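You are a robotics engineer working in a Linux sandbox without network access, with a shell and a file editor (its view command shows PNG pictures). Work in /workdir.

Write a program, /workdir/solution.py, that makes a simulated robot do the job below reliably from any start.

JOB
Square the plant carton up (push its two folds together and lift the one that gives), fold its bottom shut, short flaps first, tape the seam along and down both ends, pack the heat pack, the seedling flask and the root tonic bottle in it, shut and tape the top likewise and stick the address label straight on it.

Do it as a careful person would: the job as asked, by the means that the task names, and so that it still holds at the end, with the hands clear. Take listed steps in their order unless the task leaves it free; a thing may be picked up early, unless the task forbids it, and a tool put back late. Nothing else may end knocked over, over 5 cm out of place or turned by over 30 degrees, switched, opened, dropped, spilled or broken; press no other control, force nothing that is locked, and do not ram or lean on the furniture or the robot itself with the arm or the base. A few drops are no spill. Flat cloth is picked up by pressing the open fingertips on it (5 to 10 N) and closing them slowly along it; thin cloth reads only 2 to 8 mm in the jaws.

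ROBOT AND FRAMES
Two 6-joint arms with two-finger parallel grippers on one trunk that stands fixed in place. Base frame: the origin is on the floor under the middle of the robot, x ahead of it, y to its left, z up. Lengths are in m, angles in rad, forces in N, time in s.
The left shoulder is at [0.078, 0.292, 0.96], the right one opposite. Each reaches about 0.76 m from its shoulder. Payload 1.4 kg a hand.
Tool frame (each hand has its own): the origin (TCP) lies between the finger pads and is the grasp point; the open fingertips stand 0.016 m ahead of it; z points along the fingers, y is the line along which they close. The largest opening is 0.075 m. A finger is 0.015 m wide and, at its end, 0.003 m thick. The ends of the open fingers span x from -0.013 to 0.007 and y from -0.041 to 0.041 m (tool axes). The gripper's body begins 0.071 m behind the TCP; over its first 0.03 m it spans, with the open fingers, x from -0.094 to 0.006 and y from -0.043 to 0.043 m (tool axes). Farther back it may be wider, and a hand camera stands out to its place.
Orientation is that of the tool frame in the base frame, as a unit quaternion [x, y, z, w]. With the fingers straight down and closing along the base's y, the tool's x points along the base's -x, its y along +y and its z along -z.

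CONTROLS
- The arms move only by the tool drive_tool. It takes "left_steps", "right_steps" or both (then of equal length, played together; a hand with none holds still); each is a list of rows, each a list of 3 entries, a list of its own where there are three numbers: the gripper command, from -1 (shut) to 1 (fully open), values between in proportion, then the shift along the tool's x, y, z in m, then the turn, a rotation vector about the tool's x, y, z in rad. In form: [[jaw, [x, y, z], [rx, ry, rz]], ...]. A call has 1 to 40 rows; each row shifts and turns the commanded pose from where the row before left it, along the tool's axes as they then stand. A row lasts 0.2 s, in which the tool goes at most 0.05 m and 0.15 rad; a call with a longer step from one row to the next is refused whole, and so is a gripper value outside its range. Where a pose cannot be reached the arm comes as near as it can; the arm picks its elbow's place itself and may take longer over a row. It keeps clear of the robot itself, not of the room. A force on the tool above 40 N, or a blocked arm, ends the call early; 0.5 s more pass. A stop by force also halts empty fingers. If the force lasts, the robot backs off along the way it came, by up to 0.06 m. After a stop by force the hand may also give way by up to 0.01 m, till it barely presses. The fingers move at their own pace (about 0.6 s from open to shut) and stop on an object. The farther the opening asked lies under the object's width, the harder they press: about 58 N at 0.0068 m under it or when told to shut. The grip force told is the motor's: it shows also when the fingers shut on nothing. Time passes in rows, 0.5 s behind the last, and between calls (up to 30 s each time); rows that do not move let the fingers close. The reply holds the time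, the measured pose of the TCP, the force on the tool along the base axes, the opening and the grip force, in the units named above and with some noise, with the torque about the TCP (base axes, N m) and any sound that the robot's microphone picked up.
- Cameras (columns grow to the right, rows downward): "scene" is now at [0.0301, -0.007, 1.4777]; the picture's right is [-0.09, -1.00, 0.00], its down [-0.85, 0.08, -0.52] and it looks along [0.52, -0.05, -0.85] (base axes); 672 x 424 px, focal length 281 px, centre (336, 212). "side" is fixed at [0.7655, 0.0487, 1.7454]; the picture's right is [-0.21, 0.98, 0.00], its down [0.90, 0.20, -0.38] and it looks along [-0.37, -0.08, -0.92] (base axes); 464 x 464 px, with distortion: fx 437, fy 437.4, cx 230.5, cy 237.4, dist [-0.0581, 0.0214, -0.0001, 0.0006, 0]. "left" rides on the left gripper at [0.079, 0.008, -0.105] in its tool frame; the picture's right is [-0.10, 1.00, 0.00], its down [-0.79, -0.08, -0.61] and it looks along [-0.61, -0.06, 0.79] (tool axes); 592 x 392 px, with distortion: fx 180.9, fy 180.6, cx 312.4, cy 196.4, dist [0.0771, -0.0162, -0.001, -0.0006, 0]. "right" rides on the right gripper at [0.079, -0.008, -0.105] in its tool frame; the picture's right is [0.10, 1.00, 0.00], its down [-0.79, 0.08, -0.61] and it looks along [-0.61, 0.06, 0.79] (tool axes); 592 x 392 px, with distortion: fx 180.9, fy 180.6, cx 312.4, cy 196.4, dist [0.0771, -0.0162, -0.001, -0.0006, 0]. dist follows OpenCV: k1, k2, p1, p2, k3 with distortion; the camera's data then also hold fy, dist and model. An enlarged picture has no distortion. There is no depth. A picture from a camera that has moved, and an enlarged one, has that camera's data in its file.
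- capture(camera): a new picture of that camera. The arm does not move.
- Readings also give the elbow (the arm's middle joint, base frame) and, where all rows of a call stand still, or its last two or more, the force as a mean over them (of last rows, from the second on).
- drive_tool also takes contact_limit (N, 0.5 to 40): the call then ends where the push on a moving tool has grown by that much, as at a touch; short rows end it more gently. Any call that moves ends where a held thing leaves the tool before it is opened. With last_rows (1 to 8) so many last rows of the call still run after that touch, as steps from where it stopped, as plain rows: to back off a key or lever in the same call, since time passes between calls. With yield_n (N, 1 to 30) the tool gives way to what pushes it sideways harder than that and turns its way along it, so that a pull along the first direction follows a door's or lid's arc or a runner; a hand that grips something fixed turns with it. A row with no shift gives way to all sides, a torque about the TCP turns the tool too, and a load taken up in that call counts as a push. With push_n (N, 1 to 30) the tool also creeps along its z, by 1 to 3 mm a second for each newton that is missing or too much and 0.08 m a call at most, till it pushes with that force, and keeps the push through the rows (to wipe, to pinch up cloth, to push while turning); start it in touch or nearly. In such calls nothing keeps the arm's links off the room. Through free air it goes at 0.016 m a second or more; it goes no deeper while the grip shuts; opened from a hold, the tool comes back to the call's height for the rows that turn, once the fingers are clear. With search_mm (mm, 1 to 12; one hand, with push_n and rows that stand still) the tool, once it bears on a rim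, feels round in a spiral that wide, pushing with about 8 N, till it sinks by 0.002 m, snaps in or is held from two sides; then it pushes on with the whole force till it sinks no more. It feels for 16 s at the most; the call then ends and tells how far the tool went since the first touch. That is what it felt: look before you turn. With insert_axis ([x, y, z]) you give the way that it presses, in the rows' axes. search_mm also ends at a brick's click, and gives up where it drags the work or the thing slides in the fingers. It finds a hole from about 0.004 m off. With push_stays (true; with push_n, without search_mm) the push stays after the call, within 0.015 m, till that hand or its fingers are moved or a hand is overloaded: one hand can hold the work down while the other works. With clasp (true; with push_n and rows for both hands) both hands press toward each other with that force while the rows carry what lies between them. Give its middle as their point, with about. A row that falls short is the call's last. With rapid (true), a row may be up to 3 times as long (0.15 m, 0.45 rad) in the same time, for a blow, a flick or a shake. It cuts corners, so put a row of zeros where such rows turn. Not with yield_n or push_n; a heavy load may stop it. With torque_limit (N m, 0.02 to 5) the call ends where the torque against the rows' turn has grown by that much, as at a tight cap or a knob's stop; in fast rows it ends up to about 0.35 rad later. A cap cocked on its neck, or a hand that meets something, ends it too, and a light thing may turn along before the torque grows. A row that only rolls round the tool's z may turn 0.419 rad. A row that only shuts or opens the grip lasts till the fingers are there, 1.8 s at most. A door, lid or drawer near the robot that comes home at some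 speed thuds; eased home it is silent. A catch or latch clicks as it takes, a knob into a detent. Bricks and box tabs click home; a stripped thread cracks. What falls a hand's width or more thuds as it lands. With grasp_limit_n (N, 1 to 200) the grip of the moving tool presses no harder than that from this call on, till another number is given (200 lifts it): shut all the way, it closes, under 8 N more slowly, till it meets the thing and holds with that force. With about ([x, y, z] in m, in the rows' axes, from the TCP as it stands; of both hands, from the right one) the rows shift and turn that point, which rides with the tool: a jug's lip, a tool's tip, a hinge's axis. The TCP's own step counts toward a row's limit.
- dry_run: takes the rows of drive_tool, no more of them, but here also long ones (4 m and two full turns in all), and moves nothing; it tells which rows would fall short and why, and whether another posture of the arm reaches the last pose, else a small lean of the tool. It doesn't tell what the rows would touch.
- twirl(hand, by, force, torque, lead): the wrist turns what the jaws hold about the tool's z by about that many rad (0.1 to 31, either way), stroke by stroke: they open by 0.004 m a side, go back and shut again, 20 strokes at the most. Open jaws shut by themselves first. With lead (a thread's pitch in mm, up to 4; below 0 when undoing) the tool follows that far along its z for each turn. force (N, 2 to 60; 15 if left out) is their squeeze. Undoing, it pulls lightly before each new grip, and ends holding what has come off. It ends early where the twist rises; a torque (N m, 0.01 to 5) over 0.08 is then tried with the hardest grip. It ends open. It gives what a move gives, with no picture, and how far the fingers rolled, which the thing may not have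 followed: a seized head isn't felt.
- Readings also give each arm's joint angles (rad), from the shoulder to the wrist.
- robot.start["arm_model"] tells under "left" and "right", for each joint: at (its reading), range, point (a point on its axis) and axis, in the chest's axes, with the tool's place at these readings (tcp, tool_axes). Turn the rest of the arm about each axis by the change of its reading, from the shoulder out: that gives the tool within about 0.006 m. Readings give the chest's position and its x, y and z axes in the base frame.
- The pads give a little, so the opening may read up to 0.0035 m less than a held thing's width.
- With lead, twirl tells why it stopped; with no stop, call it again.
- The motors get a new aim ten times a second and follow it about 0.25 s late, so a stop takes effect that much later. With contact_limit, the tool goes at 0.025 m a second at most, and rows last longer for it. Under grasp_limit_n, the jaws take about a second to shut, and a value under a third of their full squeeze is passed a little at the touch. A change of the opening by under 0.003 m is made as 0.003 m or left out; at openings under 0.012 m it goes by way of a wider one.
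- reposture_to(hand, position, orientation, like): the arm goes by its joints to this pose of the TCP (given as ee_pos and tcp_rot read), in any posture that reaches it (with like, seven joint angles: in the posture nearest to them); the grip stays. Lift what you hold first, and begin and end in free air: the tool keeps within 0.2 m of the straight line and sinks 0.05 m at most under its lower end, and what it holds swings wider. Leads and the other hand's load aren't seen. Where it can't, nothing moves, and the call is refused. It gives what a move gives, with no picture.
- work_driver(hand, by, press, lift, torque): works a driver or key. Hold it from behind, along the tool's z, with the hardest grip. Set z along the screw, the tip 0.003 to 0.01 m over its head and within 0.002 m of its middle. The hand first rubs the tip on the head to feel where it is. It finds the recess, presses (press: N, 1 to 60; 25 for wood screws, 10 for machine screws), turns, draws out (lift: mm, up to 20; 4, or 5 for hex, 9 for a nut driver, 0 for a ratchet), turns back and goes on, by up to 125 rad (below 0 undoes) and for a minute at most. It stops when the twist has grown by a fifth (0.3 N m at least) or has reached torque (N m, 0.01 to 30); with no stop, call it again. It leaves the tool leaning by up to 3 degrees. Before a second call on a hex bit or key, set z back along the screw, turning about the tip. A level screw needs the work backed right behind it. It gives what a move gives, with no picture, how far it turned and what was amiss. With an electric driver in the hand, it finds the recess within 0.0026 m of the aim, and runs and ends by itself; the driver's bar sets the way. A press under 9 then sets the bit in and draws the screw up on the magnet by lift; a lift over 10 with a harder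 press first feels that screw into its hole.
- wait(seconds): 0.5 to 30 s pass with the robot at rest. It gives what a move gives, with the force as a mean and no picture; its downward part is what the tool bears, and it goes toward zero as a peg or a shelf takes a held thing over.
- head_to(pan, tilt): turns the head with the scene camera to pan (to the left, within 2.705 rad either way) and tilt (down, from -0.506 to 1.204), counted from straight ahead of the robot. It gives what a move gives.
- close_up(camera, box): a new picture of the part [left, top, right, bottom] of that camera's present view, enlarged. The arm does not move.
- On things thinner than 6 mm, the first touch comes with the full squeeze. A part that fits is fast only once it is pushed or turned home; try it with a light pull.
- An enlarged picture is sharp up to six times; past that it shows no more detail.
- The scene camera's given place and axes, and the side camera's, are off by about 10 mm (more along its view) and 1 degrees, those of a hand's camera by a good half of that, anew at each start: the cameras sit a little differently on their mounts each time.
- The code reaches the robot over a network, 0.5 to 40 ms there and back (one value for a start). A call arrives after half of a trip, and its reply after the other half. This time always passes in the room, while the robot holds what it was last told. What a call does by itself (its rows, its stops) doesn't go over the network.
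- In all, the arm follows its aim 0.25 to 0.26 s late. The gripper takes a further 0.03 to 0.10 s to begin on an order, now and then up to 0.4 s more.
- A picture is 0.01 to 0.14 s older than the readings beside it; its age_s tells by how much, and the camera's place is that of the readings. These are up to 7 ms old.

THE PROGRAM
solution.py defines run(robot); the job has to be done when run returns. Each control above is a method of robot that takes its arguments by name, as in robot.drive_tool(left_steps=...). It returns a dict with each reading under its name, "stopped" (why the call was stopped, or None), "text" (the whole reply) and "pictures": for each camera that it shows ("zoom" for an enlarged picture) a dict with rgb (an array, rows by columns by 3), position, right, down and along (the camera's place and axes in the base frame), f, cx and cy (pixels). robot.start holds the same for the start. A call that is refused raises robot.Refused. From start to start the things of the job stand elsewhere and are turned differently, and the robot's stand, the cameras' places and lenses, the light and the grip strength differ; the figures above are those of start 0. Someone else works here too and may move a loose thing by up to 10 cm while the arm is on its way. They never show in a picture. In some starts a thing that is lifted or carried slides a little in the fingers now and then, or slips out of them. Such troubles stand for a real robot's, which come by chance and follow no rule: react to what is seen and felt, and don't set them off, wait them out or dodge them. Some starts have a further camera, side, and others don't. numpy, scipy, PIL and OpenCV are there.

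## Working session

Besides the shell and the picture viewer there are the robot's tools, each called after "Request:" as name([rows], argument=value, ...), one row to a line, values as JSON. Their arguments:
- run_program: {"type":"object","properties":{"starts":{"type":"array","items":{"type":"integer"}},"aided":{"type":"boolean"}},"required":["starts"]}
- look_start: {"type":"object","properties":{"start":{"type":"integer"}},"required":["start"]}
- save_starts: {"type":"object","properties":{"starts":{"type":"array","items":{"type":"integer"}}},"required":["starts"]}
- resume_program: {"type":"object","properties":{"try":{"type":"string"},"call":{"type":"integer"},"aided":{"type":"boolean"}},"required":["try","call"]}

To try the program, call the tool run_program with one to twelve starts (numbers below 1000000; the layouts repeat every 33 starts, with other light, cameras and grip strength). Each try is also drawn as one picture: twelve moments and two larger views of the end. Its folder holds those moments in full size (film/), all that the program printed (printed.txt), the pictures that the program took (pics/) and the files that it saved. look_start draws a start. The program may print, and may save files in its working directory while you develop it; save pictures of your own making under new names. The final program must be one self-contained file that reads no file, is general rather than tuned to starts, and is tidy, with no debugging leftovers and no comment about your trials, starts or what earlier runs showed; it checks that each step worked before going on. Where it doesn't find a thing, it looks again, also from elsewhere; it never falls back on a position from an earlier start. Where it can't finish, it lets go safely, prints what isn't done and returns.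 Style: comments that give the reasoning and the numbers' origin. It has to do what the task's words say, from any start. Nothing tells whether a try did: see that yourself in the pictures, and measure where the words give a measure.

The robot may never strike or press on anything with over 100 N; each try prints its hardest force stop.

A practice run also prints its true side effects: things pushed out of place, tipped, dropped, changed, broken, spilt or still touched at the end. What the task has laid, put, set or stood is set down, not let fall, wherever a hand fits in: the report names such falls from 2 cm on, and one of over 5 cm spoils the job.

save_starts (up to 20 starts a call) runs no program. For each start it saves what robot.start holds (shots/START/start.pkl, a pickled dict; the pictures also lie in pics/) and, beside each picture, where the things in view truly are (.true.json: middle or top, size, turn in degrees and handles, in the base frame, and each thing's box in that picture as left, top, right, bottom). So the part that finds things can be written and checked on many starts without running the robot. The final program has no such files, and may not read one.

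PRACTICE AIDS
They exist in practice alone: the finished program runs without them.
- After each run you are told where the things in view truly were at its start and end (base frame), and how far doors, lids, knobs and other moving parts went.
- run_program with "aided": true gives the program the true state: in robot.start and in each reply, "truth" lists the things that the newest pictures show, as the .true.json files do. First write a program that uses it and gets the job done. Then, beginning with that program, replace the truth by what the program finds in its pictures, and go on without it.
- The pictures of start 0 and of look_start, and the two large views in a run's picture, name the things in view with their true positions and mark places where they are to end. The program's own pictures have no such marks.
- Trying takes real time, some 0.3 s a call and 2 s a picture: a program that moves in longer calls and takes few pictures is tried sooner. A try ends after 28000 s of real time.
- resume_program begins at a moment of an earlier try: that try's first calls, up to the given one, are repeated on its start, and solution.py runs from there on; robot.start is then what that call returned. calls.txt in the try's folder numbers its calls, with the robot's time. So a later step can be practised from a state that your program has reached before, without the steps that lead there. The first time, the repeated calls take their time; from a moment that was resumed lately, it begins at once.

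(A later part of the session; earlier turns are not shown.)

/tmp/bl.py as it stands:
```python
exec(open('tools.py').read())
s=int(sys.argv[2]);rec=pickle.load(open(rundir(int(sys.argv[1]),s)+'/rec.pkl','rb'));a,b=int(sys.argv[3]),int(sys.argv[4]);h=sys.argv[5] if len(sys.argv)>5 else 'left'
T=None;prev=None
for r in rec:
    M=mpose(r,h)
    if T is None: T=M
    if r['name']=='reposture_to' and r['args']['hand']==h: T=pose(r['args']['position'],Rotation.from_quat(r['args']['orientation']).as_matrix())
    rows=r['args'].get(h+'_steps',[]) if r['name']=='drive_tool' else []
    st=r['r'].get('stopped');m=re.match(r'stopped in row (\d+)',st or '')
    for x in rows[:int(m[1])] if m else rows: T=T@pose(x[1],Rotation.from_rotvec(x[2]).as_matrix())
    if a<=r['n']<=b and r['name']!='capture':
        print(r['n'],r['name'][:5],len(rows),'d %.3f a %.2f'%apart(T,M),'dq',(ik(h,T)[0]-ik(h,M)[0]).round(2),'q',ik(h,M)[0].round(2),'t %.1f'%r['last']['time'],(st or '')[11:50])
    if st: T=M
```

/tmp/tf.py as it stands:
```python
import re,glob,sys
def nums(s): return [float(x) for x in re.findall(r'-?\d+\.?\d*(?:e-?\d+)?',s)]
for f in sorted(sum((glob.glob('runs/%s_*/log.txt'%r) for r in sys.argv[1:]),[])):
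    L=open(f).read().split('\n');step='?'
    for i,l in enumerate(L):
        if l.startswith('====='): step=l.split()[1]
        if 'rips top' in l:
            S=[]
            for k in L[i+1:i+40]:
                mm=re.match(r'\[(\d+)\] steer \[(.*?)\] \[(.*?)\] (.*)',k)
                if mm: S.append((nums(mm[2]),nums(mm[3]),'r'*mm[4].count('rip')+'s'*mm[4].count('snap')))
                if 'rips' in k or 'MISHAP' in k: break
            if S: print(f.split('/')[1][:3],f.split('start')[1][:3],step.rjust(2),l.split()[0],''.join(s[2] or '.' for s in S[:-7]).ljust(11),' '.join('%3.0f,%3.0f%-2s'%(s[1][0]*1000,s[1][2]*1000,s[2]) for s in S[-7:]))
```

View /tmp/a.png

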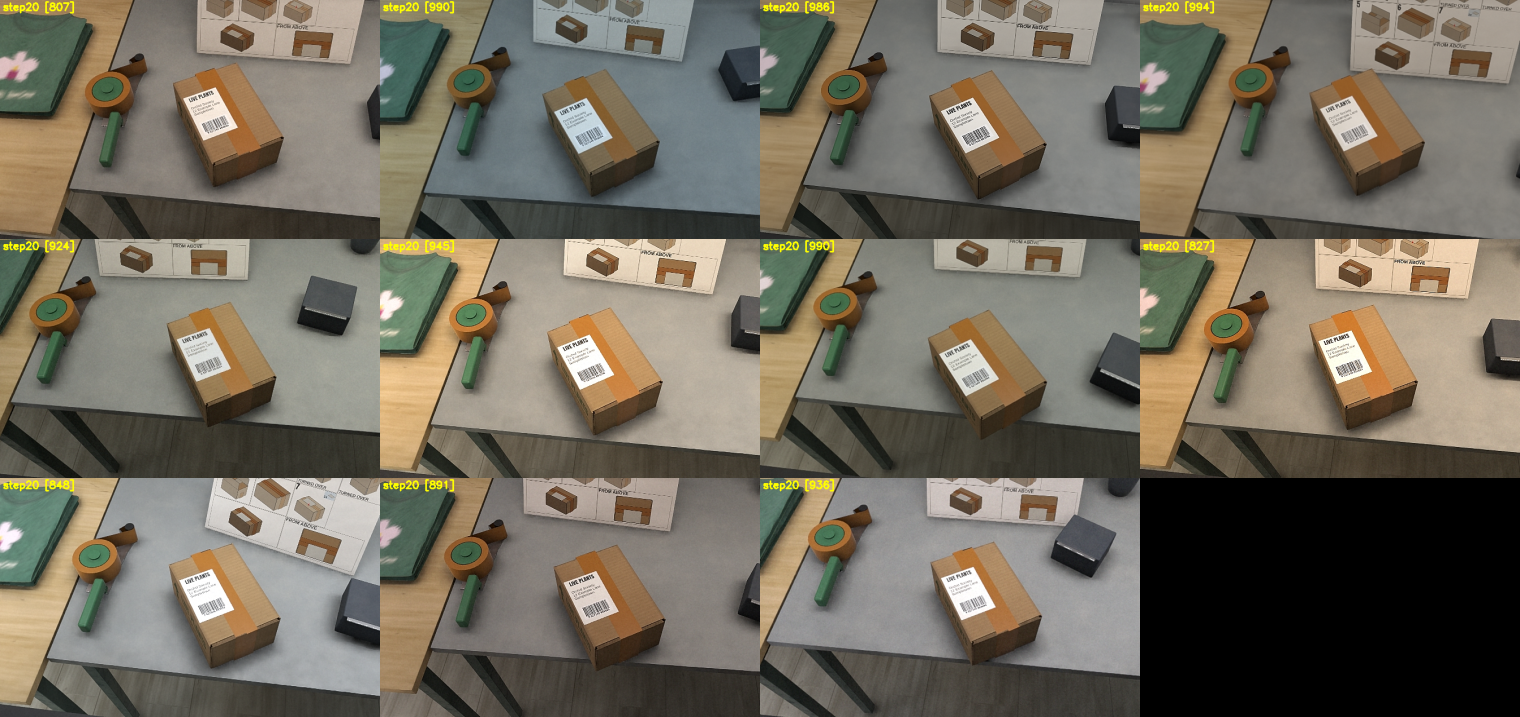

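```bash
cd /workdir && cat src/k_tape.py
```

```text
# --------------------------------------------------------------------- taping
# The gun's frame lies in its handle: x toward the roller, y toward the side of the roll, z along the roll's axis.
# It lays tape toward its -y, and the blade behind the roller bites when the handle is leant far back.

ROLLER, ROLLER_RADIUS = vec(0.236, -0.033, 0), 0.012
GUN_WEIGHT, GUN_MIDDLE = 4.0, vec(0.115, 0.015, 0)
HANDLE_WIDTH = 0.022
GUN_LIFT = 0.05                         # its sagging head then clears the table by 2 cm
FINGER_EDGE = vec(0.005, 0, TIP)        # where sloping fingers touch a level face
# The tape takes from about 4.5 N on and drags with 1 N. Card slides at a quarter of its load, between hand and
# top alike, so the hand that holds the carton presses with as much as it can without counting as blocked.
WALL_PUSH, TOP_PUSH, DRAG, HOLD_PUSH = 5.7, 8.0, 1.1, 15.0
TAB = 0.052                             # how far the roller goes down each end
SPRUNG = rad(54)                        # where long flaps rest that have been pressed shut
FIRST_LEAN, LAST_LEAN = rad(8), rad(-52)
# The wrist cannot roll far enough to hold the gun upright in the grip in which it can take it from its place,
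# so the gun is laid down crosswise and taken again with the hand turned round.
WORK_GRIP = pose((0.04, 0, -0.004), frame(-UP, -EY))
# In the other grips the wide side of the fingers faces the roll, and clears it only if they lean by 20 degrees.
CARRYING_GRIPS = [pose(WORK_GRIP[:3, 3], rot(EY, -rad(lean)) @ frame(-UP, EY)) for lean in (20, 27, 34, 41)]
GUN_BALLS = np.array([(x, 0, 0, 0.017) for x in np.linspace(-0.045, 0.075, 6)] + [(*ROLL, 0.03)]
                     + [(*(ROLL + vec(0.044 * math.cos(a), 0.044 * math.sin(a), z)), 0.011)
                        for a in np.arange(14) * math.pi / 7 for z in (-0.018, 0.018)]
                     + [(x, y, z, 0.012) for x, y in (ROLLER[:2], (0.215, -0.018), (0.19, -0.02), (0.195, 0.005)) for z in (-0.016, 0.016)])
ROLL_FACE = [("green", disc(ROLL + 0.025 * UP, 0.037, 0.0), silhouette), ("tape", disc(ROLL + 0.025 * UP, 0.054, 0.0), silhouette)]


def seam_frame(carton):
    """At the middle of the shut upper face: x along the seam, away from the robot, z up."""
    s = unit(carton.T[:3, 0] * (1, 1, 0))
    s *= np.sign(s[0] + s[1])
    return pose(carton.T[:3, 3] + RIM * UP, np.column_stack([s, np.cross(UP, s), UP]))


def gun_pose(x, z, lean, y=0.0):
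    """In the seam's frame: the gun with the roller's middle at (x, y, z) and the handle leant back by lean."""
    R = rot(EY, -lean) @ np.column_stack([-UP, -EX, EY])
    return pose(vec(x, y, z) - R @ ROLLER, R)


def hold_pose(x, heading, slope, z=0.0):
    """In the seam's frame: the open right hand with a fingertip on each long flap."""
    return tip_pose(vec(x, 0, z), pointing(rad(heading), rad(slope), math.pi), FINGER_EDGE)


class Taping(Folding):
    """The left hand works the gun while the right hand holds the flaps down."""

    def take_gun(self, grip):
        arm = self.rig.left
        arm.jaw = OPEN
        T = self.reach_for("gun", arm, lambda: (lean_in(arm, shifted(self.places["gun"] @ grip, 0.08 * UP)), self.places["gun"] @ grip))
        arm.move(shifted(T, 0.035 * UP))
        self.close_in(arm, "gun", T)
        self.pick_up(arm, "gun", grip, HANDLE_WIDTH, 200)
        if self.gun_home is None:
            self.gun_home = self.taken[0]
        self.hold_gun(grip)
        arm.move(shifted(T, GUN_LIFT * UP))

    def hold_gun(self, grip):
        arm = self.rig.left
        self.taken, self.held["left"] = (self.taken[0], grip), placed_balls(inv(grip), GUN_BALLS)
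        arm.weight, arm.weight_at, arm.push_at = GUN_WEIGHT, apply(inv(grip), GUN_MIDDLE), apply(inv(grip), ROLLER)

    def raise_gun(self):
        arm = self.rig.left
        arm.move(lean_in(arm, shifted(arm.aim, max(0.0, TABLE + 0.145 - arm.aim[2, 3]) * UP)))

    def see_grip(self):
        """The work grip as it really is: the gun can slide and tilt between the pads, and its roll shows how far.

        A little droop is left as it is, for to right it would cost the arm its reach at the far end.
        """
        T, view = self.rig.left.read(), self.eyes.look("left")
        maps = colour_maps(view, plan_grid(0.3, 0.6, -0.2, 0.2, TABLE, 0.01))

        def gun(x):
            return T @ inv(pose(WORK_GRIP[:3, 3] + (x[0], 0, x[1]), rot(EY, x[2]) @ WORK_GRIP[:3, :3]))

        G, share = max((fit_parts(view, maps, ROLL_FACE, lambda x: gun(x + (slide, 0, tilt)), (0.01, 0.003, 0.1))
                        for slide in (0, -0.008, -0.016, 0.008) for tilt in (0, -0.08, -0.16, 0.08)), key=lambda fit: fit[1])
        note("grip", (inv(G) @ T)[:3, 3] - WORK_GRIP[:3, 3], "roller", apply(WORK_GRIP @ inv(T) @ G, ROLLER) - ROLLER, "share %.2f" % share)
        if DEBUG: DEBUG("grip")
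        if share < 0.1:
            raise Mishap("the gun sits badly in the hand")
        grip = inv(G) @ T
        return turned(grip, ROLLER, EY, np.clip(rotvec(WORK_GRIP[:3, :3] @ grip[:3, :3].T)[1], 0, 0.11))

    def lay_gun(self, G, grip):
        """The heavy gun is carried no higher than it has to be."""
        arm, T = self.rig.left, shifted(G @ grip, GUN_LIFT * UP)
        ways = [through(arm.aim, [shifted(blend(arm.aim, T, 0.5), (*d, 0)), T]) for d in
                ((0, 0), (-0.05, 0), (0, 0.05), (-0.08, -0.03), (-0.1, -0.08))] if arm.aim[2, 3] < T[2, 3] + 0.02 else []
        need = min(0.01, *(self.gap(arm, P, ("table",)) - 0.003 for P in (arm.aim, T)))
        way = next((way for way in ways if min(self.gap(arm, P, ("table",)) for P in way) > need), None)
        note("low way", way is not None)
        if way:
            self.rig.play({arm: way})
        else:
            self.raise_gun()
            self.travel(arm, lean_in(arm, shifted(G @ grip, 0.12 * UP)))
        arm.move(T, shifted(G @ grip, 0.02 * UP))
        arm.settle(0.002)
        arm.move(G @ grip, step=0.005)
        self.laid(arm, G)
        arm.ease()
        arm.grip(OPEN)
        arm.move(shifted(arm.aim, 0.035 * UP), lean_in(arm, shifted(arm.aim, 0.08 * UP)))

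    def carry_gun(self, G):
        """Lay the gun at G, with the fingers as upright as the reach allows."""
        arm = self.rig.left
        grip = max(CARRYING_GRIPS, key=lambda grip: min(0.12, *(arm.margin(shifted(P @ grip, 0.04 * UP)) for P in (G, self.places["gun"]))))
        self.take_gun(grip)
        self.lay_gun(G, grip)

    def crosswise(self):
        """A place for the gun on the free front of the bench, square to the arm and far to the left."""
        arm, others, best = self.rig.left, [t for name, t in self.things.items() if name != "gun"], (-1.0, None)
        for x in self.table_edge + vec(-0.02, 0.005, 0.03, 0.055, 0.08):
            for y in self.bench_edge + np.arange(0.04, 0.22, 0.02):
                R = rot(UP, math.atan2(y + 0.09 - BASE_Y, x - 0.09 - BASE_X) - rad(95))
                G = pose(vec(x, y, TABLE) - R @ ROLL, R) @ STANCE["gun"]
                room = min(clearance(placed_balls(G, GUN_BALLS), others),
                           *(self.gap(arm, shifted(G @ grip, z * UP), ("arm", "gun", "table"), MAX_OPENING)
                             for grip in (WORK_GRIP, CARRYING_GRIPS[0]) for z in (0, 0.04)))
                best = max(best, (min(room, 0.015) + 0.03 * (y - x), G), key=lambda b: b[0])
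        return best[1]

    def roller(self):
        """Where the roller's middle is in the seam's frame."""
        arm = self.rig.left
        return apply(inv(self.seam) @ arm.read(), arm.push_at)

    def steer(self, x, z, lean, along, up, step=0.005):
        """Take the roller to (x, z) with this push, and keep it over the seam. Returns where it got to."""
        self.rig.left.move(self.seam @ gun_pose(x, z, lean, self.across) @ self.taken[1], step=step, turn=0.07,
                           push=self.seam[:3, :3] @ vec(along, 0, up))
        at = self.roller()
        self.across = np.clip(self.across - 0.6 * at[1], -0.015, 0.015)
        note("steer", vec(x, z, lean, along, up), at, self.rig.reply.get("heard"), self.rig.sounds.count("rip"))
        return at

    def expect_roller(self, is_on_track):
        if not is_on_track or abs(self.roller()[1]) > 0.018:
            raise Mishap("the roller has left the seam")

    def expect_tape(self, stretch, rips, may_end=False):
        """The tape rips off its roll audibly for every 2 cm that are laid, and it snaps if it is cut or left behind."""
        sounds, self.rig.sounds = self.rig.sounds, ""
        note("rips", stretch, sounds.count("rip"))
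        laid = sounds[max(0, sounds.find("rip")):].split("snap")
        if laid[0].count("rip") < rips or len(laid) > 1 and not may_end:
            raise Mishap("the tape did not take on the " + stretch)

    def shut_long_flaps(self):
        """Catch both sprung flaps from above. Near their free edges they take less force to hold down."""
        arm, S = self.rig.right, self.seam

        def at(z):      # steep fingers keep the camera, which hangs under the hand, off the flaps
            return lean_in(arm, S @ hold_pose(0.05, 10, 58, z), apply(S, (0.05, 0, z)))

        arm.jaw, arm.push_at = OPEN, FINGER_EDGE
        self.travel(arm, at(0.09))
        self.check_carton()
        arm.move(at(0.065))
        arm.settle()
        arm.move(at(0.042), step=0.006)
        across = 0.0        # a hand that strays sideways has too short a lever on one of the flaps
        for z, opening, force in ((0.03, 0.075, 7), (0.015, 0.075, 10), (0.006, 0.05, 12), (0.002, 0.045, 12.5), (0.002, 0.045, 13.5)):
            arm.jaw = jaw_for(opening)
            arm.move(shifted(at(z), across * S[:3, 1]), step=0.005, push=-force * UP)
            across = np.clip(across - 0.6 * self.holding_tips()[1], -0.008, 0.008)
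            note("shutting", self.holding_tips())
        self.set_carton(with_flaps(self.carton, LONG_FLAPS, math.pi / 2))
        self.rig.call("wait", seconds=SET_TIME)
        note("shut", self.holding_tips())
        if DEBUG: DEBUG("shut")
        if not -0.009 < self.holding_tips()[2] < 0.015:
            raise Mishap("the long flaps do not shut")

    def holding_tips(self):
        """Where the middle between the right hand's fingertips is in the seam's frame."""
        return apply(inv(self.seam) @ self.rig.right.read(), FINGER_EDGE)

    def hold_down(self, T):
        arm = self.rig.right
        arm.jaw, arm.push_at = OPEN, FINGER_EDGE
        self.travel(arm, shifted(T, 0.03 * UP))
        arm.settle(0.002)
        arm.move(T, step=0.008, push=-3 * UP)
        arm.move(T, push=-9 * UP)
        arm.move(T, push=-HOLD_PUSH * UP)

    def hold_aside(self):
        """Hold the flaps from the side, to make room for the gun. The swing there may drag the carton, so the seam is found anew."""
        arm, T = self.rig.right, self.seam @ hold_pose(0.05, 73, 22)
        if self.carton.flaps[self.carton.upper_end()][FRONT] > SPRUNG:
            self.hold_down(T)
        else:
            self.shut_long_flaps()
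            arm.jaw = OPEN
            arm.move(T, turn=0.06, push=-11 * UP)
            arm.move(T, push=-HOLD_PUSH * UP)
        note("held", self.holding_tips())
        off = self.see_carton()
        self.seam = seam_frame(self.carton)
        note("dragged", off, math.degrees(heading_of(self.carton)), self.holding_tips())
        if DEBUG: DEBUG("held")
        if off > 0.042 or self.holding_tips()[1] < -0.008:
            raise Mishap("the carton has slid along with the holding hand")

    def lift_hold(self, height=0.05):
        arm = self.rig.right
        arm.move(arm.aim, push=-4 * UP)
        arm.move(*(lean_in(arm, shifted(arm.aim, s * height * UP)) for s in (0.5, 1)), step=0.01)

    def tape_first_end(self):
        """Up the near wall and round its edge. The soft arm would spring past the edge, so the push is eased there."""
        r, lean = ROLLER_RADIUS, FIRST_LEAN
        self.across = 0.0
        aside, near = (self.seam @ gun_pose(-END - r - 0.02, -TAB, lean, y) for y in (0.04, 0))
        self.travel(self.rig.left, aside @ self.taken[1])       # the swing must keep well clear of the holding arm's elbow
        self.hold_gun(self.see_grip())
        reach = self.rig.left.margin(self.seam @ gun_pose(END + r, -0.02, LAST_LEAN) @ self.taken[1])
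        note("reach", reach)
        if reach < 0:
            raise Mishap("the gun would not reach the far end")
        self.rig.left.move(near @ self.taken[1])
        self.rig.left.settle(0.0015, 3)
        self.rig.sounds = ""
        self.steer(-END - r, -TAB, lean, 0, 0)
        wall = self.steer(-END - r, -TAB, lean, 2, 0)[0]
        self.steer(wall, -TAB, lean, 4, 0)
        self.steer(wall, -TAB, lean, WALL_PUSH, DRAG / 2)
        high = 0.0      # under the push the soft arm rides up the wall
        for z in (-0.036, -0.021, -0.008):
            at = self.steer(wall, z - high, lean, WALL_PUSH, DRAG)
            self.expect_roller(at[0] < wall + 0.022)
            high += at[2] - z
        z, felt = -0.004 - high / 2, at[0] + r - 0.004
        wall = self.steer(wall, z, lean, 2, DRAG)[0]
        while self.steer(wall, z := z + 0.004, lean, 2, DRAG)[0] < wall + 0.008:
            self.expect_roller(z < 0.035)
        x = edge = wall + r - 0.004        # the grip gives
        while self.steer(x := max(x + 0.004, edge + 0.014), z, lean, DRAG / 2, DRAG)[0] < edge + 0.01:
            self.expect_roller(x < edge + 0.035)
        for force in (1.5, 4, TOP_PUSH):
            self.expect_roller(self.steer(x, r, lean, DRAG / 2, -force)[2] > 0)
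        self.steer(edge + 0.045, r, lean, DRAG / 2, -TOP_PUSH)
        self.expect_tape("near end", 3)
        return (felt + 0.003 - END) / 2     # the mean of the edge that was felt and the one that was seen

    def tape_top(self, edge):
        r = ROLLER_RADIUS
        self.lift_hold()
        self.park(self.rig.right)
        for s in np.arange(1, 6) / 5:
            lean = FIRST_LEAN + s * (LAST_LEAN - FIRST_LEAN)
            self.expect_roller(self.steer(edge + 0.04 + s * (2 * END - 0.07), r, lean, DRAG / 2, -TOP_PUSH, 0.008)[2] > -0.004)
        self.expect_tape("top", 6)
        self.hold_down(self.seam @ hold_pose(-0.04, 20, 45))

    def tape_last_end(self, edge):
        r, lean, x = ROLLER_RADIUS, LAST_LEAN, edge - 0.014
        self.steer(x, r, lean, DRAG / 2, -TOP_PUSH)
        top = max(0.004, self.steer(x, r, lean, DRAG / 2, -2.5)[2])
        while self.steer(x := x + 0.004, top, lean, DRAG / 2, -2.5)[2] > top - 0.009:
            self.expect_roller(x < edge + 0.04)
        z, x = -0.012, max(x - 0.004, edge + r)
        while (at := self.steer(x, z, lean, -1, -DRAG / 2))[2] > -0.01:
            self.expect_roller((z := z - 0.004) > -0.032)
        sag, self.rig.sounds = max(0.0, z - at[2] - 0.004), ""
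        wall = self.steer(x, z + sag, lean, -3, -DRAG / 2)[0]
        for z in (z, -0.035, -TAB):
            self.expect_roller(self.steer(wall, z + sag, lean, -WALL_PUSH, -DRAG / 2)[0] > wall - 0.015)
        self.steer(wall, -TAB, lean, 0, 0)
        self.expect_tape("far end", 2, may_end=True)
        self.taped.add(self.carton.upper_end())
        self.steer(wall + 0.02, -TAB + 0.01, rad(-42), 0, 0)
        self.steer(wall + 0.025, 0.06, rad(-25), 0, 0, 0.012)       # drawn away, the tape snaps off

    def break_off(self):
        """The gun leaves first, while the other hand still holds the carton against the tape's pull.

        It is righted as it rises, or its arm would be stretched too far to bear it. The holding hand
        then rises above the flaps, which may spring up after it.
        """
        left, right = self.rig.arms
        near = [arm for arm in self.rig.arms if self.things["carton"].gap(self.balls(arm, arm.read())) < 0.03]
        self.doubt_flaps()
        left.restart()
        try:
            if left in near:
                out = self.seam[:3, :3] @ vec(0.015 * np.sign(self.roller()[0]), 0.008, 0.01)
                lean = math.asin((inv(self.seam) @ left.aim @ inv(self.taken[1]))[0, 0])
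                T = turned(left.aim, apply(left.aim, left.push_at), self.seam[:3, 1], min(0.0, lean + rad(20)))
                left.move(shifted(left.aim, out), shifted(T, out + self.seam[:3, :3] @ vec(0, 0.05, 0.11)), step=0.012)
        finally:
            if right in near:
                self.lift_hold(0.1)

    def doubt_flaps(self):
        """Flaps that have been pressed shut spring up again, unless a little tape has taken on them."""
        end = self.carton.upper_end()
        if end not in self.taped and self.carton.flaps[end][FRONT] >= SPRUNG:
            self.set_carton(*(with_flaps(self.carton, LONG_FLAPS, angle) for angle in (SPRUNG, math.pi / 2)))

    def tape_seam(self):
        self.seam = seam_frame(self.carton)
        try:
            self.hold_aside()
            edge = self.tape_first_end()
            self.tape_top(edge)
            self.tape_last_end(edge + 2 * END)
        except Mishap:
            self.break_off()
            raise
        self.lift_hold()
        self.park(self.rig.right)
```

```bash
cd /workdir && cat /tmp/tp.py; python3 /tmp/tp.py 148 | cut -c1-200
```

```text
import re,glob,sys
import numpy as np
def nums(s): return [float(x) for x in re.findall(r'-?\d+\.?\d*(?:e-?\d+)?',s)]
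for f in sorted(sum((glob.glob('runs/%s_*/log.txt'%r) for r in sys.argv[1:]),[])):
    L=open(f).read().split('\n');step='?';i=0
    for i,l in enumerate(L):
        if l.startswith('====='): step=l.split()[1]
        m=re.match(r'\[(\d+)\] steer \[(.*?)\] \[(.*?)\] (.*)',l)
        if m:
            a=nums(m[2])
            if abs(a[1]+0.052)<1e-4 and a[3]==0 and a[2]>0.1:
                S=[]
                for k in L[i:i+40]:
                    mm=re.match(r'\[(\d+)\] steer \[(.*?)\] \[(.*?)\] (.*)',k)
                    if mm: S.append((nums(mm[2]),nums(mm[3]),mm[4].count('rip')))
                    if 'rips' in k or 'MISHAP' in k: break
                g=[k for k in L[max(0,i-3):i] if '] grip' in k];g=nums(g[0].split('roller')[1])[:3] if g else [0,0,0]
                print(f.split('/')[1][:3],f.split('start')[1][:3],step.rjust(2),m[1],'g %3.0f %3.0f'%(g[0]*1000,g[2]*1000),'x',' '.join('%4.0f'%(s[1][0]*1000) for s in S[:8]),'z',' '.join('%3.0f'%(s[1][2]*1000) for s in S[3:8]),''.join(str(s[2]) for s in S[3:7])+'|'+''.join(str(s[2]) for s in S[7:]))
148 253  7 377 g   1  -2 x -122 -118 -116 -115 -115 -114 -115 -115 z -52 -32 -21  -9   2 0101|0100101
148 253 16 688 g  -0  -3 x -126 -118 -115 -114 -113 -113 -113 -114 z -49 -31 -22  -8   1 0101|0010101
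148 254  7 401 g   3  -5 x -126 -124 -123 -121 -120 -120 -119 -120 z -52 -30 -21  -8   2 0101|00000101
148 254 16 737 g   3  -3 x -128 -122 -121 -120 -119 -119 -118 -120 z -55 -37 -18  -8  -0 0111|00010001
148 254 16 798 g   2  -6 x -129 -123 -121 -120 -120 -119 -119 -120 z -54 -34 -19 -10   4 1101|0000101
148 254 16 859 g   2 -15 x -128 -123 -122 -121 -120 -120 -119 -122 z -53 -35 -18  -8  -2 0101|00000102
148 255  7 492 g  -3  -1 x -127 -125 -124 -123 -122 -122 -122 -124 z -50 -31 -22  -8   0 1101|000000101
148 255 16 788 g  -4  -0 x -129 -124 -122 -120 -120 -119 -119 -121 z -54 -36 -20  -8   0 1111|00000101
148 255 16 855 g  -3  -6 x -127 -124 -122 -120 -119 -119 -119 -122 z -52 -34 -21  -7  -1 0101|00000101
148 256  7 504 g  -2 -30 x -127 -125 -124 -122 -122 -122 -122 -124 z -47 -28 -20  -8   2 0101|00000102
148 256 16 807 g  -2  -4 x -124 -122 -121 -119 -118 -118 -118 -120 z -55 -33 -20  -9  -0 0101|0010011
148 256 16 870 g  -2  -4 x -125 -123 -121 -119 -119 -119 -119 -120 z -44 -28 -23 -10  -1 0101|0010101
148 257  7 484 g  -3 -14 x -128 -126 -126 -123 -123 -123 -123 -122 z -50 -31 -21 -10   4 0101|0100101
148 257 16 797 g   2   7 x -127 -125 -124 -122 -121 -121 -121 -121 z -52 -34 -20 -10   2 0101|0100101
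148 258  7 527 g   0  -1 x -124 -123 -122 -121 -120 -120 -120 -122 z -50 -32 -22  -9  -1 0101|00000101
148 258 16 821 g  -0  -1 x -128 -122 -120 -119 -119 -118 -118 -120 z -54 -34 -20  -9   1 1101|00000101
148 259  7 470 g   4   9 x -126 -119 -118 -116 -116 -115 -115 -115 z -51 -31 -20 -10   2 0101|0000102
148 259  7 555 g   3   4 x -124 -120 -118 -116 -115 -115 -115 -116 z -52 -33 -20  -7  -0 0101|0000101
148 259 16 864 g   4   1 x -124 -118 -116 -115 -114 -115 -114 -114 z -51 -30 -21 -10   2 0101|0000101
148 260  7 384 g   0  -1 x -125 -124 -122 -121 -121 -121 -121 -123 z -50 -32 -22  -9   1 0101|00000101
148 260 16 698 g   0  -3 x -125 -122 -120 -119 -119 -119 -119 -121 z -52 -36 -20  -9  -2 0101|00001001
148 261  7 425 g  -0  -4 x -127 -125 -124 -123 -122 -122 -121 -124 z -53 -32 -21  -8  -2 1101|00000102
148 261 16 720 g   1  -7 x -125 -122 -121 -119 -119 -118 -118 -120 z -51 -32 -20  -7  -2 0101|00000101
148 262  7 450 g   2 -22 x -126 -119 -117 -114 -112 -113 -112 -111 z -48 -28 -21  -7   6 0101|0000101
148 262 16 760 g  -0  -2 x -127 -118 -116 -115 -114 -114 -114 -111 z -52 -32 -19  -7   5 0101|0000101
148 263  7 425 g   2   2 x -127 -123 -121 -120 -120 -119 -119 -121 z -52 -31 -20  -9   1 0101|00000101
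148 263 16 744 g   3   2 x -125 -121 -119 -118 -118 -117 -117 -119 z -56 -34 -20  -9   0 0101|00000101
148 263 16 809 g   2   1 x -126 -122 -120 -118 -118 -117 -117 -119 z -54 -32 -22  -8   0 1101|0000101
```

```bash
cd /workdir && for p in "254 737 755" "254 798 816" "255 788 806" "256 807 824" "263 744 762"; do set -- $p; echo "== $1"; awk -v a=$2 -v b=$3 '{n=substr($1,2,length($1)-2)+0; if(n>=a&&n<=b) print}' runs/148_start$1/log.txt | grep -E "steer|rips|MISHAP" | sed -E 's/ +/ /g; s/steer //; s/0\.//g' | cut -c1-130; done
```

```text
== 254
[737] [-1255 -052 1396   ] [-128 0042 -0559] None 0
[738] [-1255 -052 1396 2.  ] [-1223 0021 -0554] None 0
[739] [-1223 -052 1396 4.  ] [-1206 0009 -0561] rip 1
[740] [-1223 -052 1396 5.7 55 ] [-1196 0005 -0553] None 1
[741] [-1223 -036 1396 5.7 1.1 ] [-1194 -004 -0368] snap, rip 2
[742] [-1223 -0202 1396 5.7 1.1 ] [-1188 -003 -0176] rip 3
[743] [-1223 -0106 1396 5.7 1.1 ] [-1183 -0006 -0078] rip 4
[744] [-1223 -0054 1396 2. 1.1 ] [-1202 -0023 -0001] None 4
[745] [-1202 -0014 1396 2. 1.1 ] [-1132 -0041 0096] None 4
[746] [-1202 0026 1396 2. 1.1 ] [-11 0006 0124] None 4
[747] [-0982 0026 1396 55 1.1 ] [-0906 -0033 0143] rip 5
[748] [-0982 012 1396 55 -1.5 ] [-0941 0063 0137] None 5
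[749] [-0982 012 1396 55 -4. ] [-0949 0037 0121] None 5
[750] [-0982 012 1396 55 -8. ] [-0958 0007 01 ] None 5
[751] [-0672 012 1396 55 -8. ] [-0688 -0016 0096] rip 6
[751] rips near end 6
[754] MISHAP the tape did not take on the near end
== 254
[798] [-1255 -052 1396   ] [-1289 0001 -0535] None 0
[799] [-1255 -052 1396 2.  ] [-1226 0011 -0529] None 0
[800] [-1226 -052 1396 4.  ] [-121 001 -0538] rip 1
[801] [-1226 -052 1396 5.7 55 ] [-1197 0005 -054 ] snap, rip 2
[802] [-1226 -036 1396 5.7 1.1 ] [-1196 -0011 -0338] snap, rip 3
[803] [-1226 -0232 1396 5.7 1.1 ] [-1189 -0008 -0194] None 3
[804] [-1226 -0118 1396 5.7 1.1 ] [-1188 0003 -0097] rip 4
[805] [-1226 -0051 1396 2. 1.1 ] [-1198 -0051 0038] None 4
[806] [-1198 -0011 1396 2. 1.1 ] [-1108 -0044 0127] None 4
[807] [-0978 -0011 1396 55 1.1 ] [-0914 -0033 0149] None 4
[808] [-0978 012 1396 55 -1.5 ] [-094 0074 0143] None 4
[809] [-0978 012 1396 55 -4. ] [-093 0034 0125] rip 5
[810] [-0978 012 1396 55 -8. ] [-0952 0021 0105] None 5
[811] [-0668 012 1396 55 -8. ] [-0677 -0003 0102] rip 6
[811] rips near end 6
[814] MISHAP the tape did not take on the near end
== 255
[788] [-1255 -052 1396   ] [-1292 0021 -0566] None 0
[789] [-1255 -052 1396 2.  ] [-1238 0022 -0571] None 0
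[790] [-1238 -052 1396 4.  ] [-1221 0012 -057 ] None 0
[791] [-1238 -052 1396 5.7 55 ] [-1204 -0014 -0537] rip 1
[792] [-1238 -036 1396 5.7 1.1 ] [-1201 -002 -0361] snap, rip 2
[793] [-1238 -0209 1396 5.7 1.1 ] [-1193 -0014 -02 ] rip 3
[794] [-1238 -009 1396 5.7 1.1 ] [-1194 -0007 -0083] rip 4
[795] [-1238 -0043 1396 2. 1.1 ] [-1212 -0019 0002] None 4
[796] [-1212 -0003 1396 2. 1.1 ] [-1207 -0014 0048] None 4
[797] [-1212 0037 1396 2. 1.1 ] [-1125 -0023 0134] None 4
[798] [-0992 0037 1396 55 1.1 ] [-0955 -0067 0174] None 4
[799] [-0992 012 1396 55 -1.5 ] [-0981 0057 0166] None 4
[800] [-0992 012 1396 55 -4. ] [-0974 002 0151] rip 5
[801] [-0992 012 1396 55 -8. ] [-099 0015 0127] None 5
[802] [-0682 012 1396 55 -8. ] [-0694 -0019 0124] rip 6
[802] rips near end 6
[805] MISHAP the tape did not take on the near end
== 256
[807] [-1255 -052 1396   ] [-1244 0011 -0558] None 0
[808] [-1255 -052 1396 2.  ] [-1225 002 -0556] None 0
[809] [-1225 -052 1396 4.  ] [-1209 0007 -0558] rip 1
[810] [-1225 -052 1396 5.7 55 ] [-1194 -0002 -0549] None 1
[811] [-1225 -036 1396 5.7 1.1 ] [-1181 -0044 -033 ] snap, rip 2
[812] [-1225 -024 1396 5.7 1.1 ] [-1184 -0018 -0198] None 2
[813] [-1225 -0122 1396 5.7 1.1 ] [-1179 - -0093] rip 3
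[814] [-1225 -0054 1396 2. 1.1 ] [-1199 -0015 -0005] None 3
[815] [-1199 -0014 1396 2. 1.1 ] [-1099 -0051 0115] None 3
[816] [-0979 -0014 1396 55 1.1 ] [-0874 -0037 0149] rip 4
[817] [-0979 012 1396 55 -1.5 ] [-0898 0081 0146] None 4
[818] [-0979 012 1396 55 -4. ] [-0908 0065 0127] None 4
[819] [-0979 012 1396 55 -8. ] [-092 0039 0106] rip 5
[820] [-0669 012 1396 55 -8. ] [-0644 -0028 0102] rip 6
[820] rips near end 6
[823] MISHAP the tape did not take on the near end
== 263
[744] [-1255 -052 1396   ] [-125 001 -0537] None 0
[745] [-1255 -052 1396 2.  ] [-1209 0015 -0543] None 0
[746] [-1209 -052 1396 4.  ] [-1188 0008 -0566] rip, snap, rip 2
[747] [-1209 -052 1396 5.7 55 ] [-1179 0009 -0559] None 2
[748] [-1209 -036 1396 5.7 1.1 ] [-1176 -0031 -0345] snap, rip 3
[749] [-1209 -0225 1396 5.7 1.1 ] [-1171 -0025 -0197] None 3
[750] [-1209 -0108 1396 5.7 1.1 ] [-1169 -0005 -0087] rip 4
[751] [-1209 -005 1396 2. 1.1 ] [-1188 -0015 0002] None 4
[752] [-1188 -001 1396 2. 1.1 ] [-111 -005 0102] None 4
[753] [-1188 003 1396 2. 1.1 ] [-1049 0002 0143] None 4
[754] [-0968 003 1396 55 1.1 ] [-0855 -0001 0138] None 4
[755] [-0968 012 1396 55 -1.5 ] [-0882 0078 0127] None 4
[756] [-0968 012 1396 55 -4. ] [-0889 0025 0113] rip 5
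[757] [-0968 012 1396 55 -8. ] [-088 0016 0092] None 5
[758] [-0658 012 1396 55 -8. ] [-0621 -0018 009 ] rip 6
[758] rips near end 6
[761] MISHAP the tape did not take on the near end
```

```bash
cd /workdir && cp /tmp/tp.py /tmp/tf.py /tmp/bl.py exp/ 2>/dev/null; for s in 253 254 255 256 257 258 259 260 261 262 263; do grep -B4 "rips far end" runs/148_start$s/log.txt | python3 -c "
import sys,re
o=''
for l in sys.stdin:
    m=re.match(r'\[(\d+)\] steer \[(.*?)\] \[(.*?)\] (.*)',l)
    if m: o+=' %4.0f>%4.0f %-14s'%(float(m[2].split()[1])*1000,float(m[3].split()[2])*1000,m[4][:-2].replace('None','').replace(' ',''))
    elif 'rips' in l: print($s,o,l.strip()[-2:]);o=''
"; done; grep -n "^RIM\|RIM =\|, RIM\|END =\|END," src/f_carton.py | head
```

```text
253   -12> -18 rip             -35> -36                 -52> -52 rip             -52> -53                 2
253   -12> -16 rip             -35> -35 rip             -52> -53 rip             -52> -56                 3
254   -12> -15 rip             -35> -35                 -52> -53 rip             -52> -54                 2
254   -12> -16 rip             -35> -36                 -52> -54 rip             -52> -54                 2
255   -12> -19 rip             -35> -33                 -52> -52 rip             -52> -53                 2
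255   -12> -22 rip             -35> -36                 -52> -55 rip             -52> -56                 2
256   -12> -13 rip             -35> -35 rip             -52> -53 rip             -52> -57                 3
256   -12> -15 rip             -35> -36 rip             -52> -52 rip             -52> -53                 3
257   -12> -18 rip             -35> -35 rip             -52> -50 rip             -52> -51                 3
257   -12> -21 rip             -35> -36                 -52> -51 rip             -52> -54                 2
258   -12> -21 rip             -35> -36                 -52> -52 rip             -52> -56                 2
258   -12> -17 rip             -35> -39 rip             -52> -56 snap,rip        -52> -57                 3
259   -12> -18                 -35> -34                 -52> -51                 -52> -53                 0
259   -12> -20 rip             -35> -38                 -52> -52 rip             -52> -54                 2
259   -12> -17 rip             -35> -34 rip             -52> -51 rip             -52> -53                 3
260   -12> -18 rip             -35> -37                 -52> -52 rip             -52> -53                 2
260   -12> -20 rip             -35> -37                 -52> -55 rip             -52> -55                 2
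261   -12> -16 rip             -35> -34                 -52> -50 rip             -52> -52                 2
261   -12> -20 rip             -35> -39                 -52> -55 rip             -52> -56                 2
262   -11> -21 rip             -34> -36 rip             -51> -55 rip             -52> -60                 3
262   -12> -19 rip             -35> -35 rip             -52> -52 rip             -52> -57                 3
263   -12> -22 rip             -35> -35                 -52> -53 rip             -52> -55                 2
263   -10> -24 rip             -33> -36                 -50> -55 rip             -52> -57                 2
5:END, SIDE_WALL, RIM = LENGTH / 2 + BOARD, WIDTH / 2 + BOARD, HEIGHT / 2 + BOARD / 2     # outer half sizes when shut
```

```bash
cd /workdir && cat src/b_rig.py
```

```text
# ------------------------------------------------------------------- motion

HANDS = ("left", "right")
OPEN, SHUT, PINCH = 1.0, -1.0, -0.96       # the last leaves 0.0015 m, less than the card's thickness
MAX_OPENING = 0.075
TIP = 0.016                                 # the fingertips' place along the tool's z
STIFFNESS = vec(80, 80, 80, 12, 12, 12)     # N m per rad: each joint's torque over its lag, from the readings
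LAG = vec(0.004, 0.011, 0.009, 0.010, 0.010, 0.008)     # rad by which friction holds each joint back
MOST_GIVE = vec(0.098, 0.31)                # m and rad: a tool that stands farther short of its command counts as blocked
# So does one that ends drive_tool's rows 0.04 m short while friction hides its load. Such an arm then
# carries the gun by short steps of reposture_to, wherever the planned sag (m) comes near to that.
SAG = 0.028


class Mishap(Exception):
    """A step did not work, but may do so when it is tried again from a new look."""


def jaw_for(width):
    return float(np.clip(2 * width / MAX_OPENING - 1, -1, 1))


def line(A, B, step=0.03, turn=0.12):
    """Poses from A (left out) to B, no more than step (m) and turn (rad) apart."""
    d, a = apart(A, B)
    n = max(1, math.ceil(max(d / step, a / turn) - 1e-6))
    return [blend(A, B, (i + 1) / n) for i in range(n)]


def through(A, ways, step=0.03, turn=0.12):
    out = []
    for B in ways:
        out += line(A, B, step, turn)
        A = B
    return out


class Arm:
    """One arm, steered by true tool poses in the base frame.

    The motors' readings differ from true poses by the joints' zero offsets and a shift of the whole arm.
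    The joints are soft springs with friction, so the command is the aim plus what each joint will lag by:
    its friction, the load's weight and the push that is wanted.
    """

    def __init__(self, rig, hand):
        self.rig, self.hand = rig, hand
        self.offset, self.shift = np.zeros(6), np.zeros(3)
        self.jaw = jaw_for(self.opening())
        self.weight, self.weight_at = 0.0, np.zeros(3)
        self.push_at = vec(0, 0, TIP)       # where in the tool frame a push acts
        self.load = None                    # the name of what the jaws hold
        self.is_stiff = False               # whether its friction has been seen to hide a load
        self.told, self.told_is_sure = self.motor_pose(), True
        self.restart()

    def restart(self):
        """Aim at where the arm is, with no push, as at the start and after a stop."""
        self.aim = self.read()
        self.lead, self.trim = np.zeros(6), np.zeros(6)
        self.push, self.sag = np.zeros(3), 0.0

    def go_to(self, T):
        """Give the commanded motor pose outright."""
        self.told, self.told_is_sure = T, True
        self.rig.call("reposture_to", hand=self.hand, position=T[:3, 3].tolist(), orientation=Rotation.from_matrix(T[:3, :3]).as_quat().tolist())

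    def confirm_told(self):
        """After a stop the commanded pose is only known roughly."""
        if not self.told_is_sure:
            self.go_to(self.told)

    def motor_pose(self):
        reply = self.rig.reply
        return pose(reply[self.hand + "_ee_pos"], Rotation.from_quat(reply[self.hand + "_tcp_rot"]).as_matrix())

    def joints(self):
        return ik(self.hand, self.motor_pose())[0]

    def tool_at(self, q):
        return shifted(fk(self.hand, q + self.offset), self.shift)

    def read(self):
        return self.tool_at(self.joints())

    def solve(self, T):
        """The motors' angles for a true pose, and their margin to the joints' ends."""
        q, margin = ik(self.hand, shifted(T, -self.shift), self.offset)
        return q - self.offset, margin

    def margin(self, T):
        return self.solve(T)[1]

    def set_offset(self, offset, shift):
        q = self.solve(self.aim)[0]
        self.offset, self.shift = offset, shift
        self.aim = self.tool_at(q)

    def opening(self):
        return self.rig.reply[self.hand + "_opening"]

    def force(self):
        return np.array(self.rig.reply[self.hand + "_contact_force"])

    def is_squeezing(self):
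        """Jaws that are told to stop just short of shut press only if something is between them."""
        return self.rig.reply[self.hand + "_gripper_force"] > 3

    def is_false_alarm(self, stop, poses, row):
        """Empty fingers that lose touch with something pass for having lost it, and an arm that sags as planned for blocked."""
        if "blocked" in stop:
            return (self.sag > SAG and "outside" not in stop and row == len(poses.get(self, ())) - 1
                    and apart(self.motor_pose(), poses[self][row])[0] < self.sag + 0.05)
        return "held thing" in stop and self.load is None and self.jaw != PINCH

    def command(self, T, push):
        """Take T as the next aim; returns the motor pose to ask for."""
        q = self.solve(T)[0]
        change = q - self.solve(self.aim)[0]
        self.aim, self.push = T, push
        self.lead = np.clip(self.lead + 10 * change, -LAG, LAG)
        self.trim = self.trim * math.exp(-np.linalg.norm(change) / 0.5)     # a trim holds near its posture only
        tool, points, axes = chain(self.hand, q + self.offset)
        moment = (np.cross(apply(tool, self.push_at) - points, push)
                  + np.cross(apply(tool, self.weight_at) - points, self.weight * UP))
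        give = np.sum(axes * moment, 1) / STIFFNESS + self.lead + self.trim
        sag = apart(tool, fk(self.hand, q + self.offset + give))
        self.sag, q = max(self.sag, sag[0]), q + give / max(1.0, *(sag / MOST_GIVE))
        return fk(self.hand, np.clip(q, Q_LOW + 0.005, Q_HIGH - 0.005))

    def move(self, *ways, step=0.03, turn=0.12, push=None, **options):
        """Along straight lines; the push (N, base axes) changes evenly to the one given, or to none."""
        return self.rig.play({self: through(self.aim, ways, step, turn)}, {self: push}, **options)

    def move_by(self, d, **options):
        return self.move(shifted(self.aim, d), **options)

    def arc(self, T, start=None):
        """The path to T that is straight in the joints; unlike a straight line it never leaves their range."""
        a, b = self.solve(self.aim if start is None else start)[0], self.solve(T)[0]
        fine = [self.tool_at(a + (b - a) * s) for s in np.linspace(0, 1, 21)]
        worst = np.max([apart(A, B) for A, B in zip(fine, fine[1:])], axis=0)
        n = max(1, math.ceil(20 * max(worst[0] / 0.035, worst[1] / 0.11)))
        return [self.tool_at(a + (b - a) * (i + 1) / n) for i in range(n)]

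    def swing(self, T):
        return self.rig.play({self: self.arc(T)})

    def grip(self, jaw, force=None):
        self.jaw = jaw
        options = {} if force is None else {"grasp_limit_n": force}
        self.rig.play({self: [self.aim]}, {self: self.push}, **options)
        return self.opening()

    def ease(self):
        """A load that has slid down in the jaws lands early. The arm must not press on it, or it would drop as they open."""
        if self.read()[2, 3] > self.aim[2, 3] + 0.008:
            self.restart()
        self.move(self.aim)

    def settle(self, tolerance=0.001, tries=4):
        """In free air: trim each joint until the tool reads its aim. If it does not follow, it touches something."""
        before = math.inf
        for _ in range(tries):
            d, a = apart(self.read(), self.aim)
            if d < tolerance and a < 12 * tolerance or d > max(0.007, 0.8 * before):
                break
            before = d
            error = self.solve(self.aim)[0] - self.joints()
            off = np.abs(error) > tolerance * vec(1, 1, 1, 2, 2, 5)
            self.lead = np.where(off, 0.8 * LAG * np.sign(error), self.lead)
            self.trim = np.clip(self.trim + np.where(off, error, 0) * 0.9, -0.1, 0.1)
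            self.rig.play({self: [self.aim]}, {self: self.push})


class Rig:
    """The robot with its two arms and its last readings."""

    def __init__(self, robot):
        self.robot = robot
        self.reply, self.sounds = robot.start, ""
        self.left, self.right = self.arms = [Arm(self, hand) for hand in HANDS]

    def arm(self, hand):
        return self.left if hand == "left" else self.right

    def call(self, name, **args):
        reply = getattr(self.robot, name)(**args)
        if "left_ee_pos" in reply:
            self.reply = reply
            self.sounds += reply.get("heard") or ""
            if reply["stopped"] and name != "drive_tool":
                self.note_stop()
                raise Mishap(reply["stopped"])
        return reply

    def play(self, paths, pushes=None, **options):
        """Run each arm's poses, one a row, side by side; a push is one force to change to, or one for each row."""
        n, commands = max(len(p) for p in paths.values()), {}
        for arm, path in paths.items():
            push = (pushes or {}).get(arm)
            push = np.zeros(3) if push is None else np.asarray(push, float)
            pushed = push if push.ndim == 2 else np.linspace(arm.push, push, n + 1)[1:]
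            arm.sag = 0.0
            commands[arm] = [arm.command(path[min(i, len(path) - 1)], pushed[i]) for i in range(n)]
        try:
            if list(paths) == [self.left] and self.left.load == "gun" and self.left.is_stiff and self.left.sag > SAG:
                for T in commands[self.left][::-2][::-1]:
                    self.left.go_to(T)
            else:
                self.send(commands, options)
        except Mishap:
            for arm in self.arms if self.reply["stopped"] else paths:
                arm.restart()
            raise

    def send(self, commands, options):
        """Drive through these motor poses. After a false alarm both arms are given their commands again."""
        n = max(map(len, commands.values()))
        while n:
            held = {arm: [arm.told] * n for arm in self.arms}
            done = self.drive(commands, options)
            if "blocked" in (stop := self.reply["stopped"] or ""):
                for arm, poses in {**held, **commands}.items():
                    arm.is_stiff |= arm.hand in stop
                    arm.go_to(poses[done - 1])
            elif stop:
                commands, done = {**held, **commands}, min(done, n - 1)
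            commands, n = {arm: c[done:] for arm, c in commands.items()}, n - done

    def drive(self, commands, options):
        """Send as many of these motor poses as one call takes, and return how many are behind us.

        drive_tool's rows count from the commanded pose, which the robot does not tell, so it is tracked here.
        """
        poses, ends = {arm: [arm.told] for arm in commands}, []
        for goals in zip(*commands.values()):
            parts = max(len(line(p[-1], T, 0.048, 0.145)) for p, T in zip(poses.values(), goals))
            if ends and ends[-1] + parts > 40:
                break
            for p, T in zip(poses.values(), goals):
                p += [blend(p[-1], T, (k + 1) / parts) for k in range(parts)]
            ends.append(len(p) - 1)
        reply = self.call("drive_tool", **options, **{
            arm.hand + "_steps": [[arm.jaw, D[:3, 3].tolist(), rotvec(D[:3, :3]).tolist()] for D in map(np.matmul, map(inv, p), p[1:])]
            for arm, p in poses.items()})
        # A stop ends the call, and so does a row that falls short.
        stop = re.match(r"stopped in row (\d+) \((left|right)", reply["stopped"] or "")
        short = {hand: (int(row), float(d), float(a)) for hand, row, d, a in re.findall(
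            r"(left|right) hand out of reach.*?row (\d+).*?short by ([\d.]+) m and ([\d.]+) rad", reply["text"])}
        row = int(stop[1]) if stop else min((s[0] for s in short.values()), default=ends[-1])
        for arm, p in poses.items():
            arm.told = p[row]
            if arm.hand in short:
                d, a = apart(p[row - 1], p[row])
                back = short[arm.hand][1] / d if d > 0.2 * a else short[arm.hand][2] / max(a, 1e-6)
                arm.told = blend(p[row], p[row - 1], min(1.0, back))
            arm.told_is_sure &= not short
        if reply["stopped"]:
            self.note_stop()
            if not (stop and self.arm(stop[2]).is_false_alarm(reply["stopped"], poses, row)):
                raise Mishap(reply["stopped"])
        if any(d > 0.015 or a > 0.08 for _, d, a in short.values()):
            raise Mishap("an arm was held back short of its aim")
        return max(1, sum(end <= row for end in ends))

    def note_stop(self):
        """A stop resets both commands to the measured poses."""
        for arm in self.arms:
            arm.told, arm.told_is_sure = arm.motor_pose(), False

    def move_both(self, left, right, step=0.03, turn=0.12, pushes=(None, None), **options):
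        goals = dict(zip(self.arms, (left, right)))
        n = max(len(line(arm.aim, T, step, turn)) for arm, T in goals.items())
        return self.play({arm: [blend(arm.aim, T, (i + 1) / n) for i in range(n)] for arm, T in goals.items()},
                         dict(zip(self.arms, pushes)), **options)

    def picture(self, camera, box=None):
        if box is None:
            return self.call("capture", camera=camera)["pictures"][camera]
        return self.call("close_up", camera=camera, box=[int(round(v)) for v in box])["pictures"]["zoom"]
```

```bash
cd /workdir && awk '{n=substr($1,2,length($1)-2)+0; if(n>=484&&n<=512) print}' runs/148_start259/log.txt | grep -E "steer|rips|MISHAP|held|drag" | sed -E 's/ +/ /g; s/steer //; s/0\././g' | cut -c1-130
```

```text
[487] [-.0374 .012 -.0698 .55 -8. ] [-.0396 -.0008 .008 ] rip 1
[488] [-.006 .012 -.2793 .55 -8. ] [-.0076 .0007 .0073] rip, rip 3
[489] [ .0254 .012 -.4887 .55 -8. ] [.022 .0013 .0066] rip 4
[490] [ .0568 .012 -.6981 .55 -8. ] [.0502 .0022 .0061] rip, rip 6
[491] [ .0882 .012 -.9076 .55 -8. ] [.0861 .0013 .0056] rip 7
[491] rips top 7
[497] [ .1042 .012 -.9076 .55 -8. ] [.1005 .0006 .0053] None 0
[498] [ .1042 .012 -.9076 .55 -2.5 ] [ .1018 -.0018 .0072] None 0
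[499] [ .1082 .0072 -.9076 .55 -2.5 ] [ .1088 -.0016 .0066] None 0
[500] [ .1122 .0072 -.9076 .55 -2.5 ] [ .111 -.0005 .0066] None 0
[501] [ .1162 .0072 -.9076 .55 -2.5 ] [ .1182 -.0003 .005 ] None 0
[502] [ .1202 .0072 -.9076 .55 -2.5 ] [.1246 .0001 .0009] None 0
[503] [ .1242 .0072 -.9076 .55 -2.5 ] [ .1297 -.0012 -.0038] None 0
[504] [ .1302 -.012 -.9076 -1. -.55 ] [ .1292 -.0001 -.0151] None 0
[505] [ .1302 -.012 -.9076 -3. -.55 ] [ .1267 -.0013 -.0139] None 0
[506] [ .1267 -.012 -.9076 -5.7 -.55 ] [ .1237 -.002 -.018 ] None 0
[507] [ .1267 -.035 -.9076 -5.7 -.55 ] [ .1239 -.0001 -.0344] None 0
[508] [ .1267 -.052 -.9076 -5.7 -.55 ] [ .1238 -.0003 -.051 ] None 0
[509] [ .1267 -.052 -.9076 . . ] [ .1295 .0015 -.0531] None 0
[509] rips far end 0
[512] MISHAP the tape did not take on the far end
```

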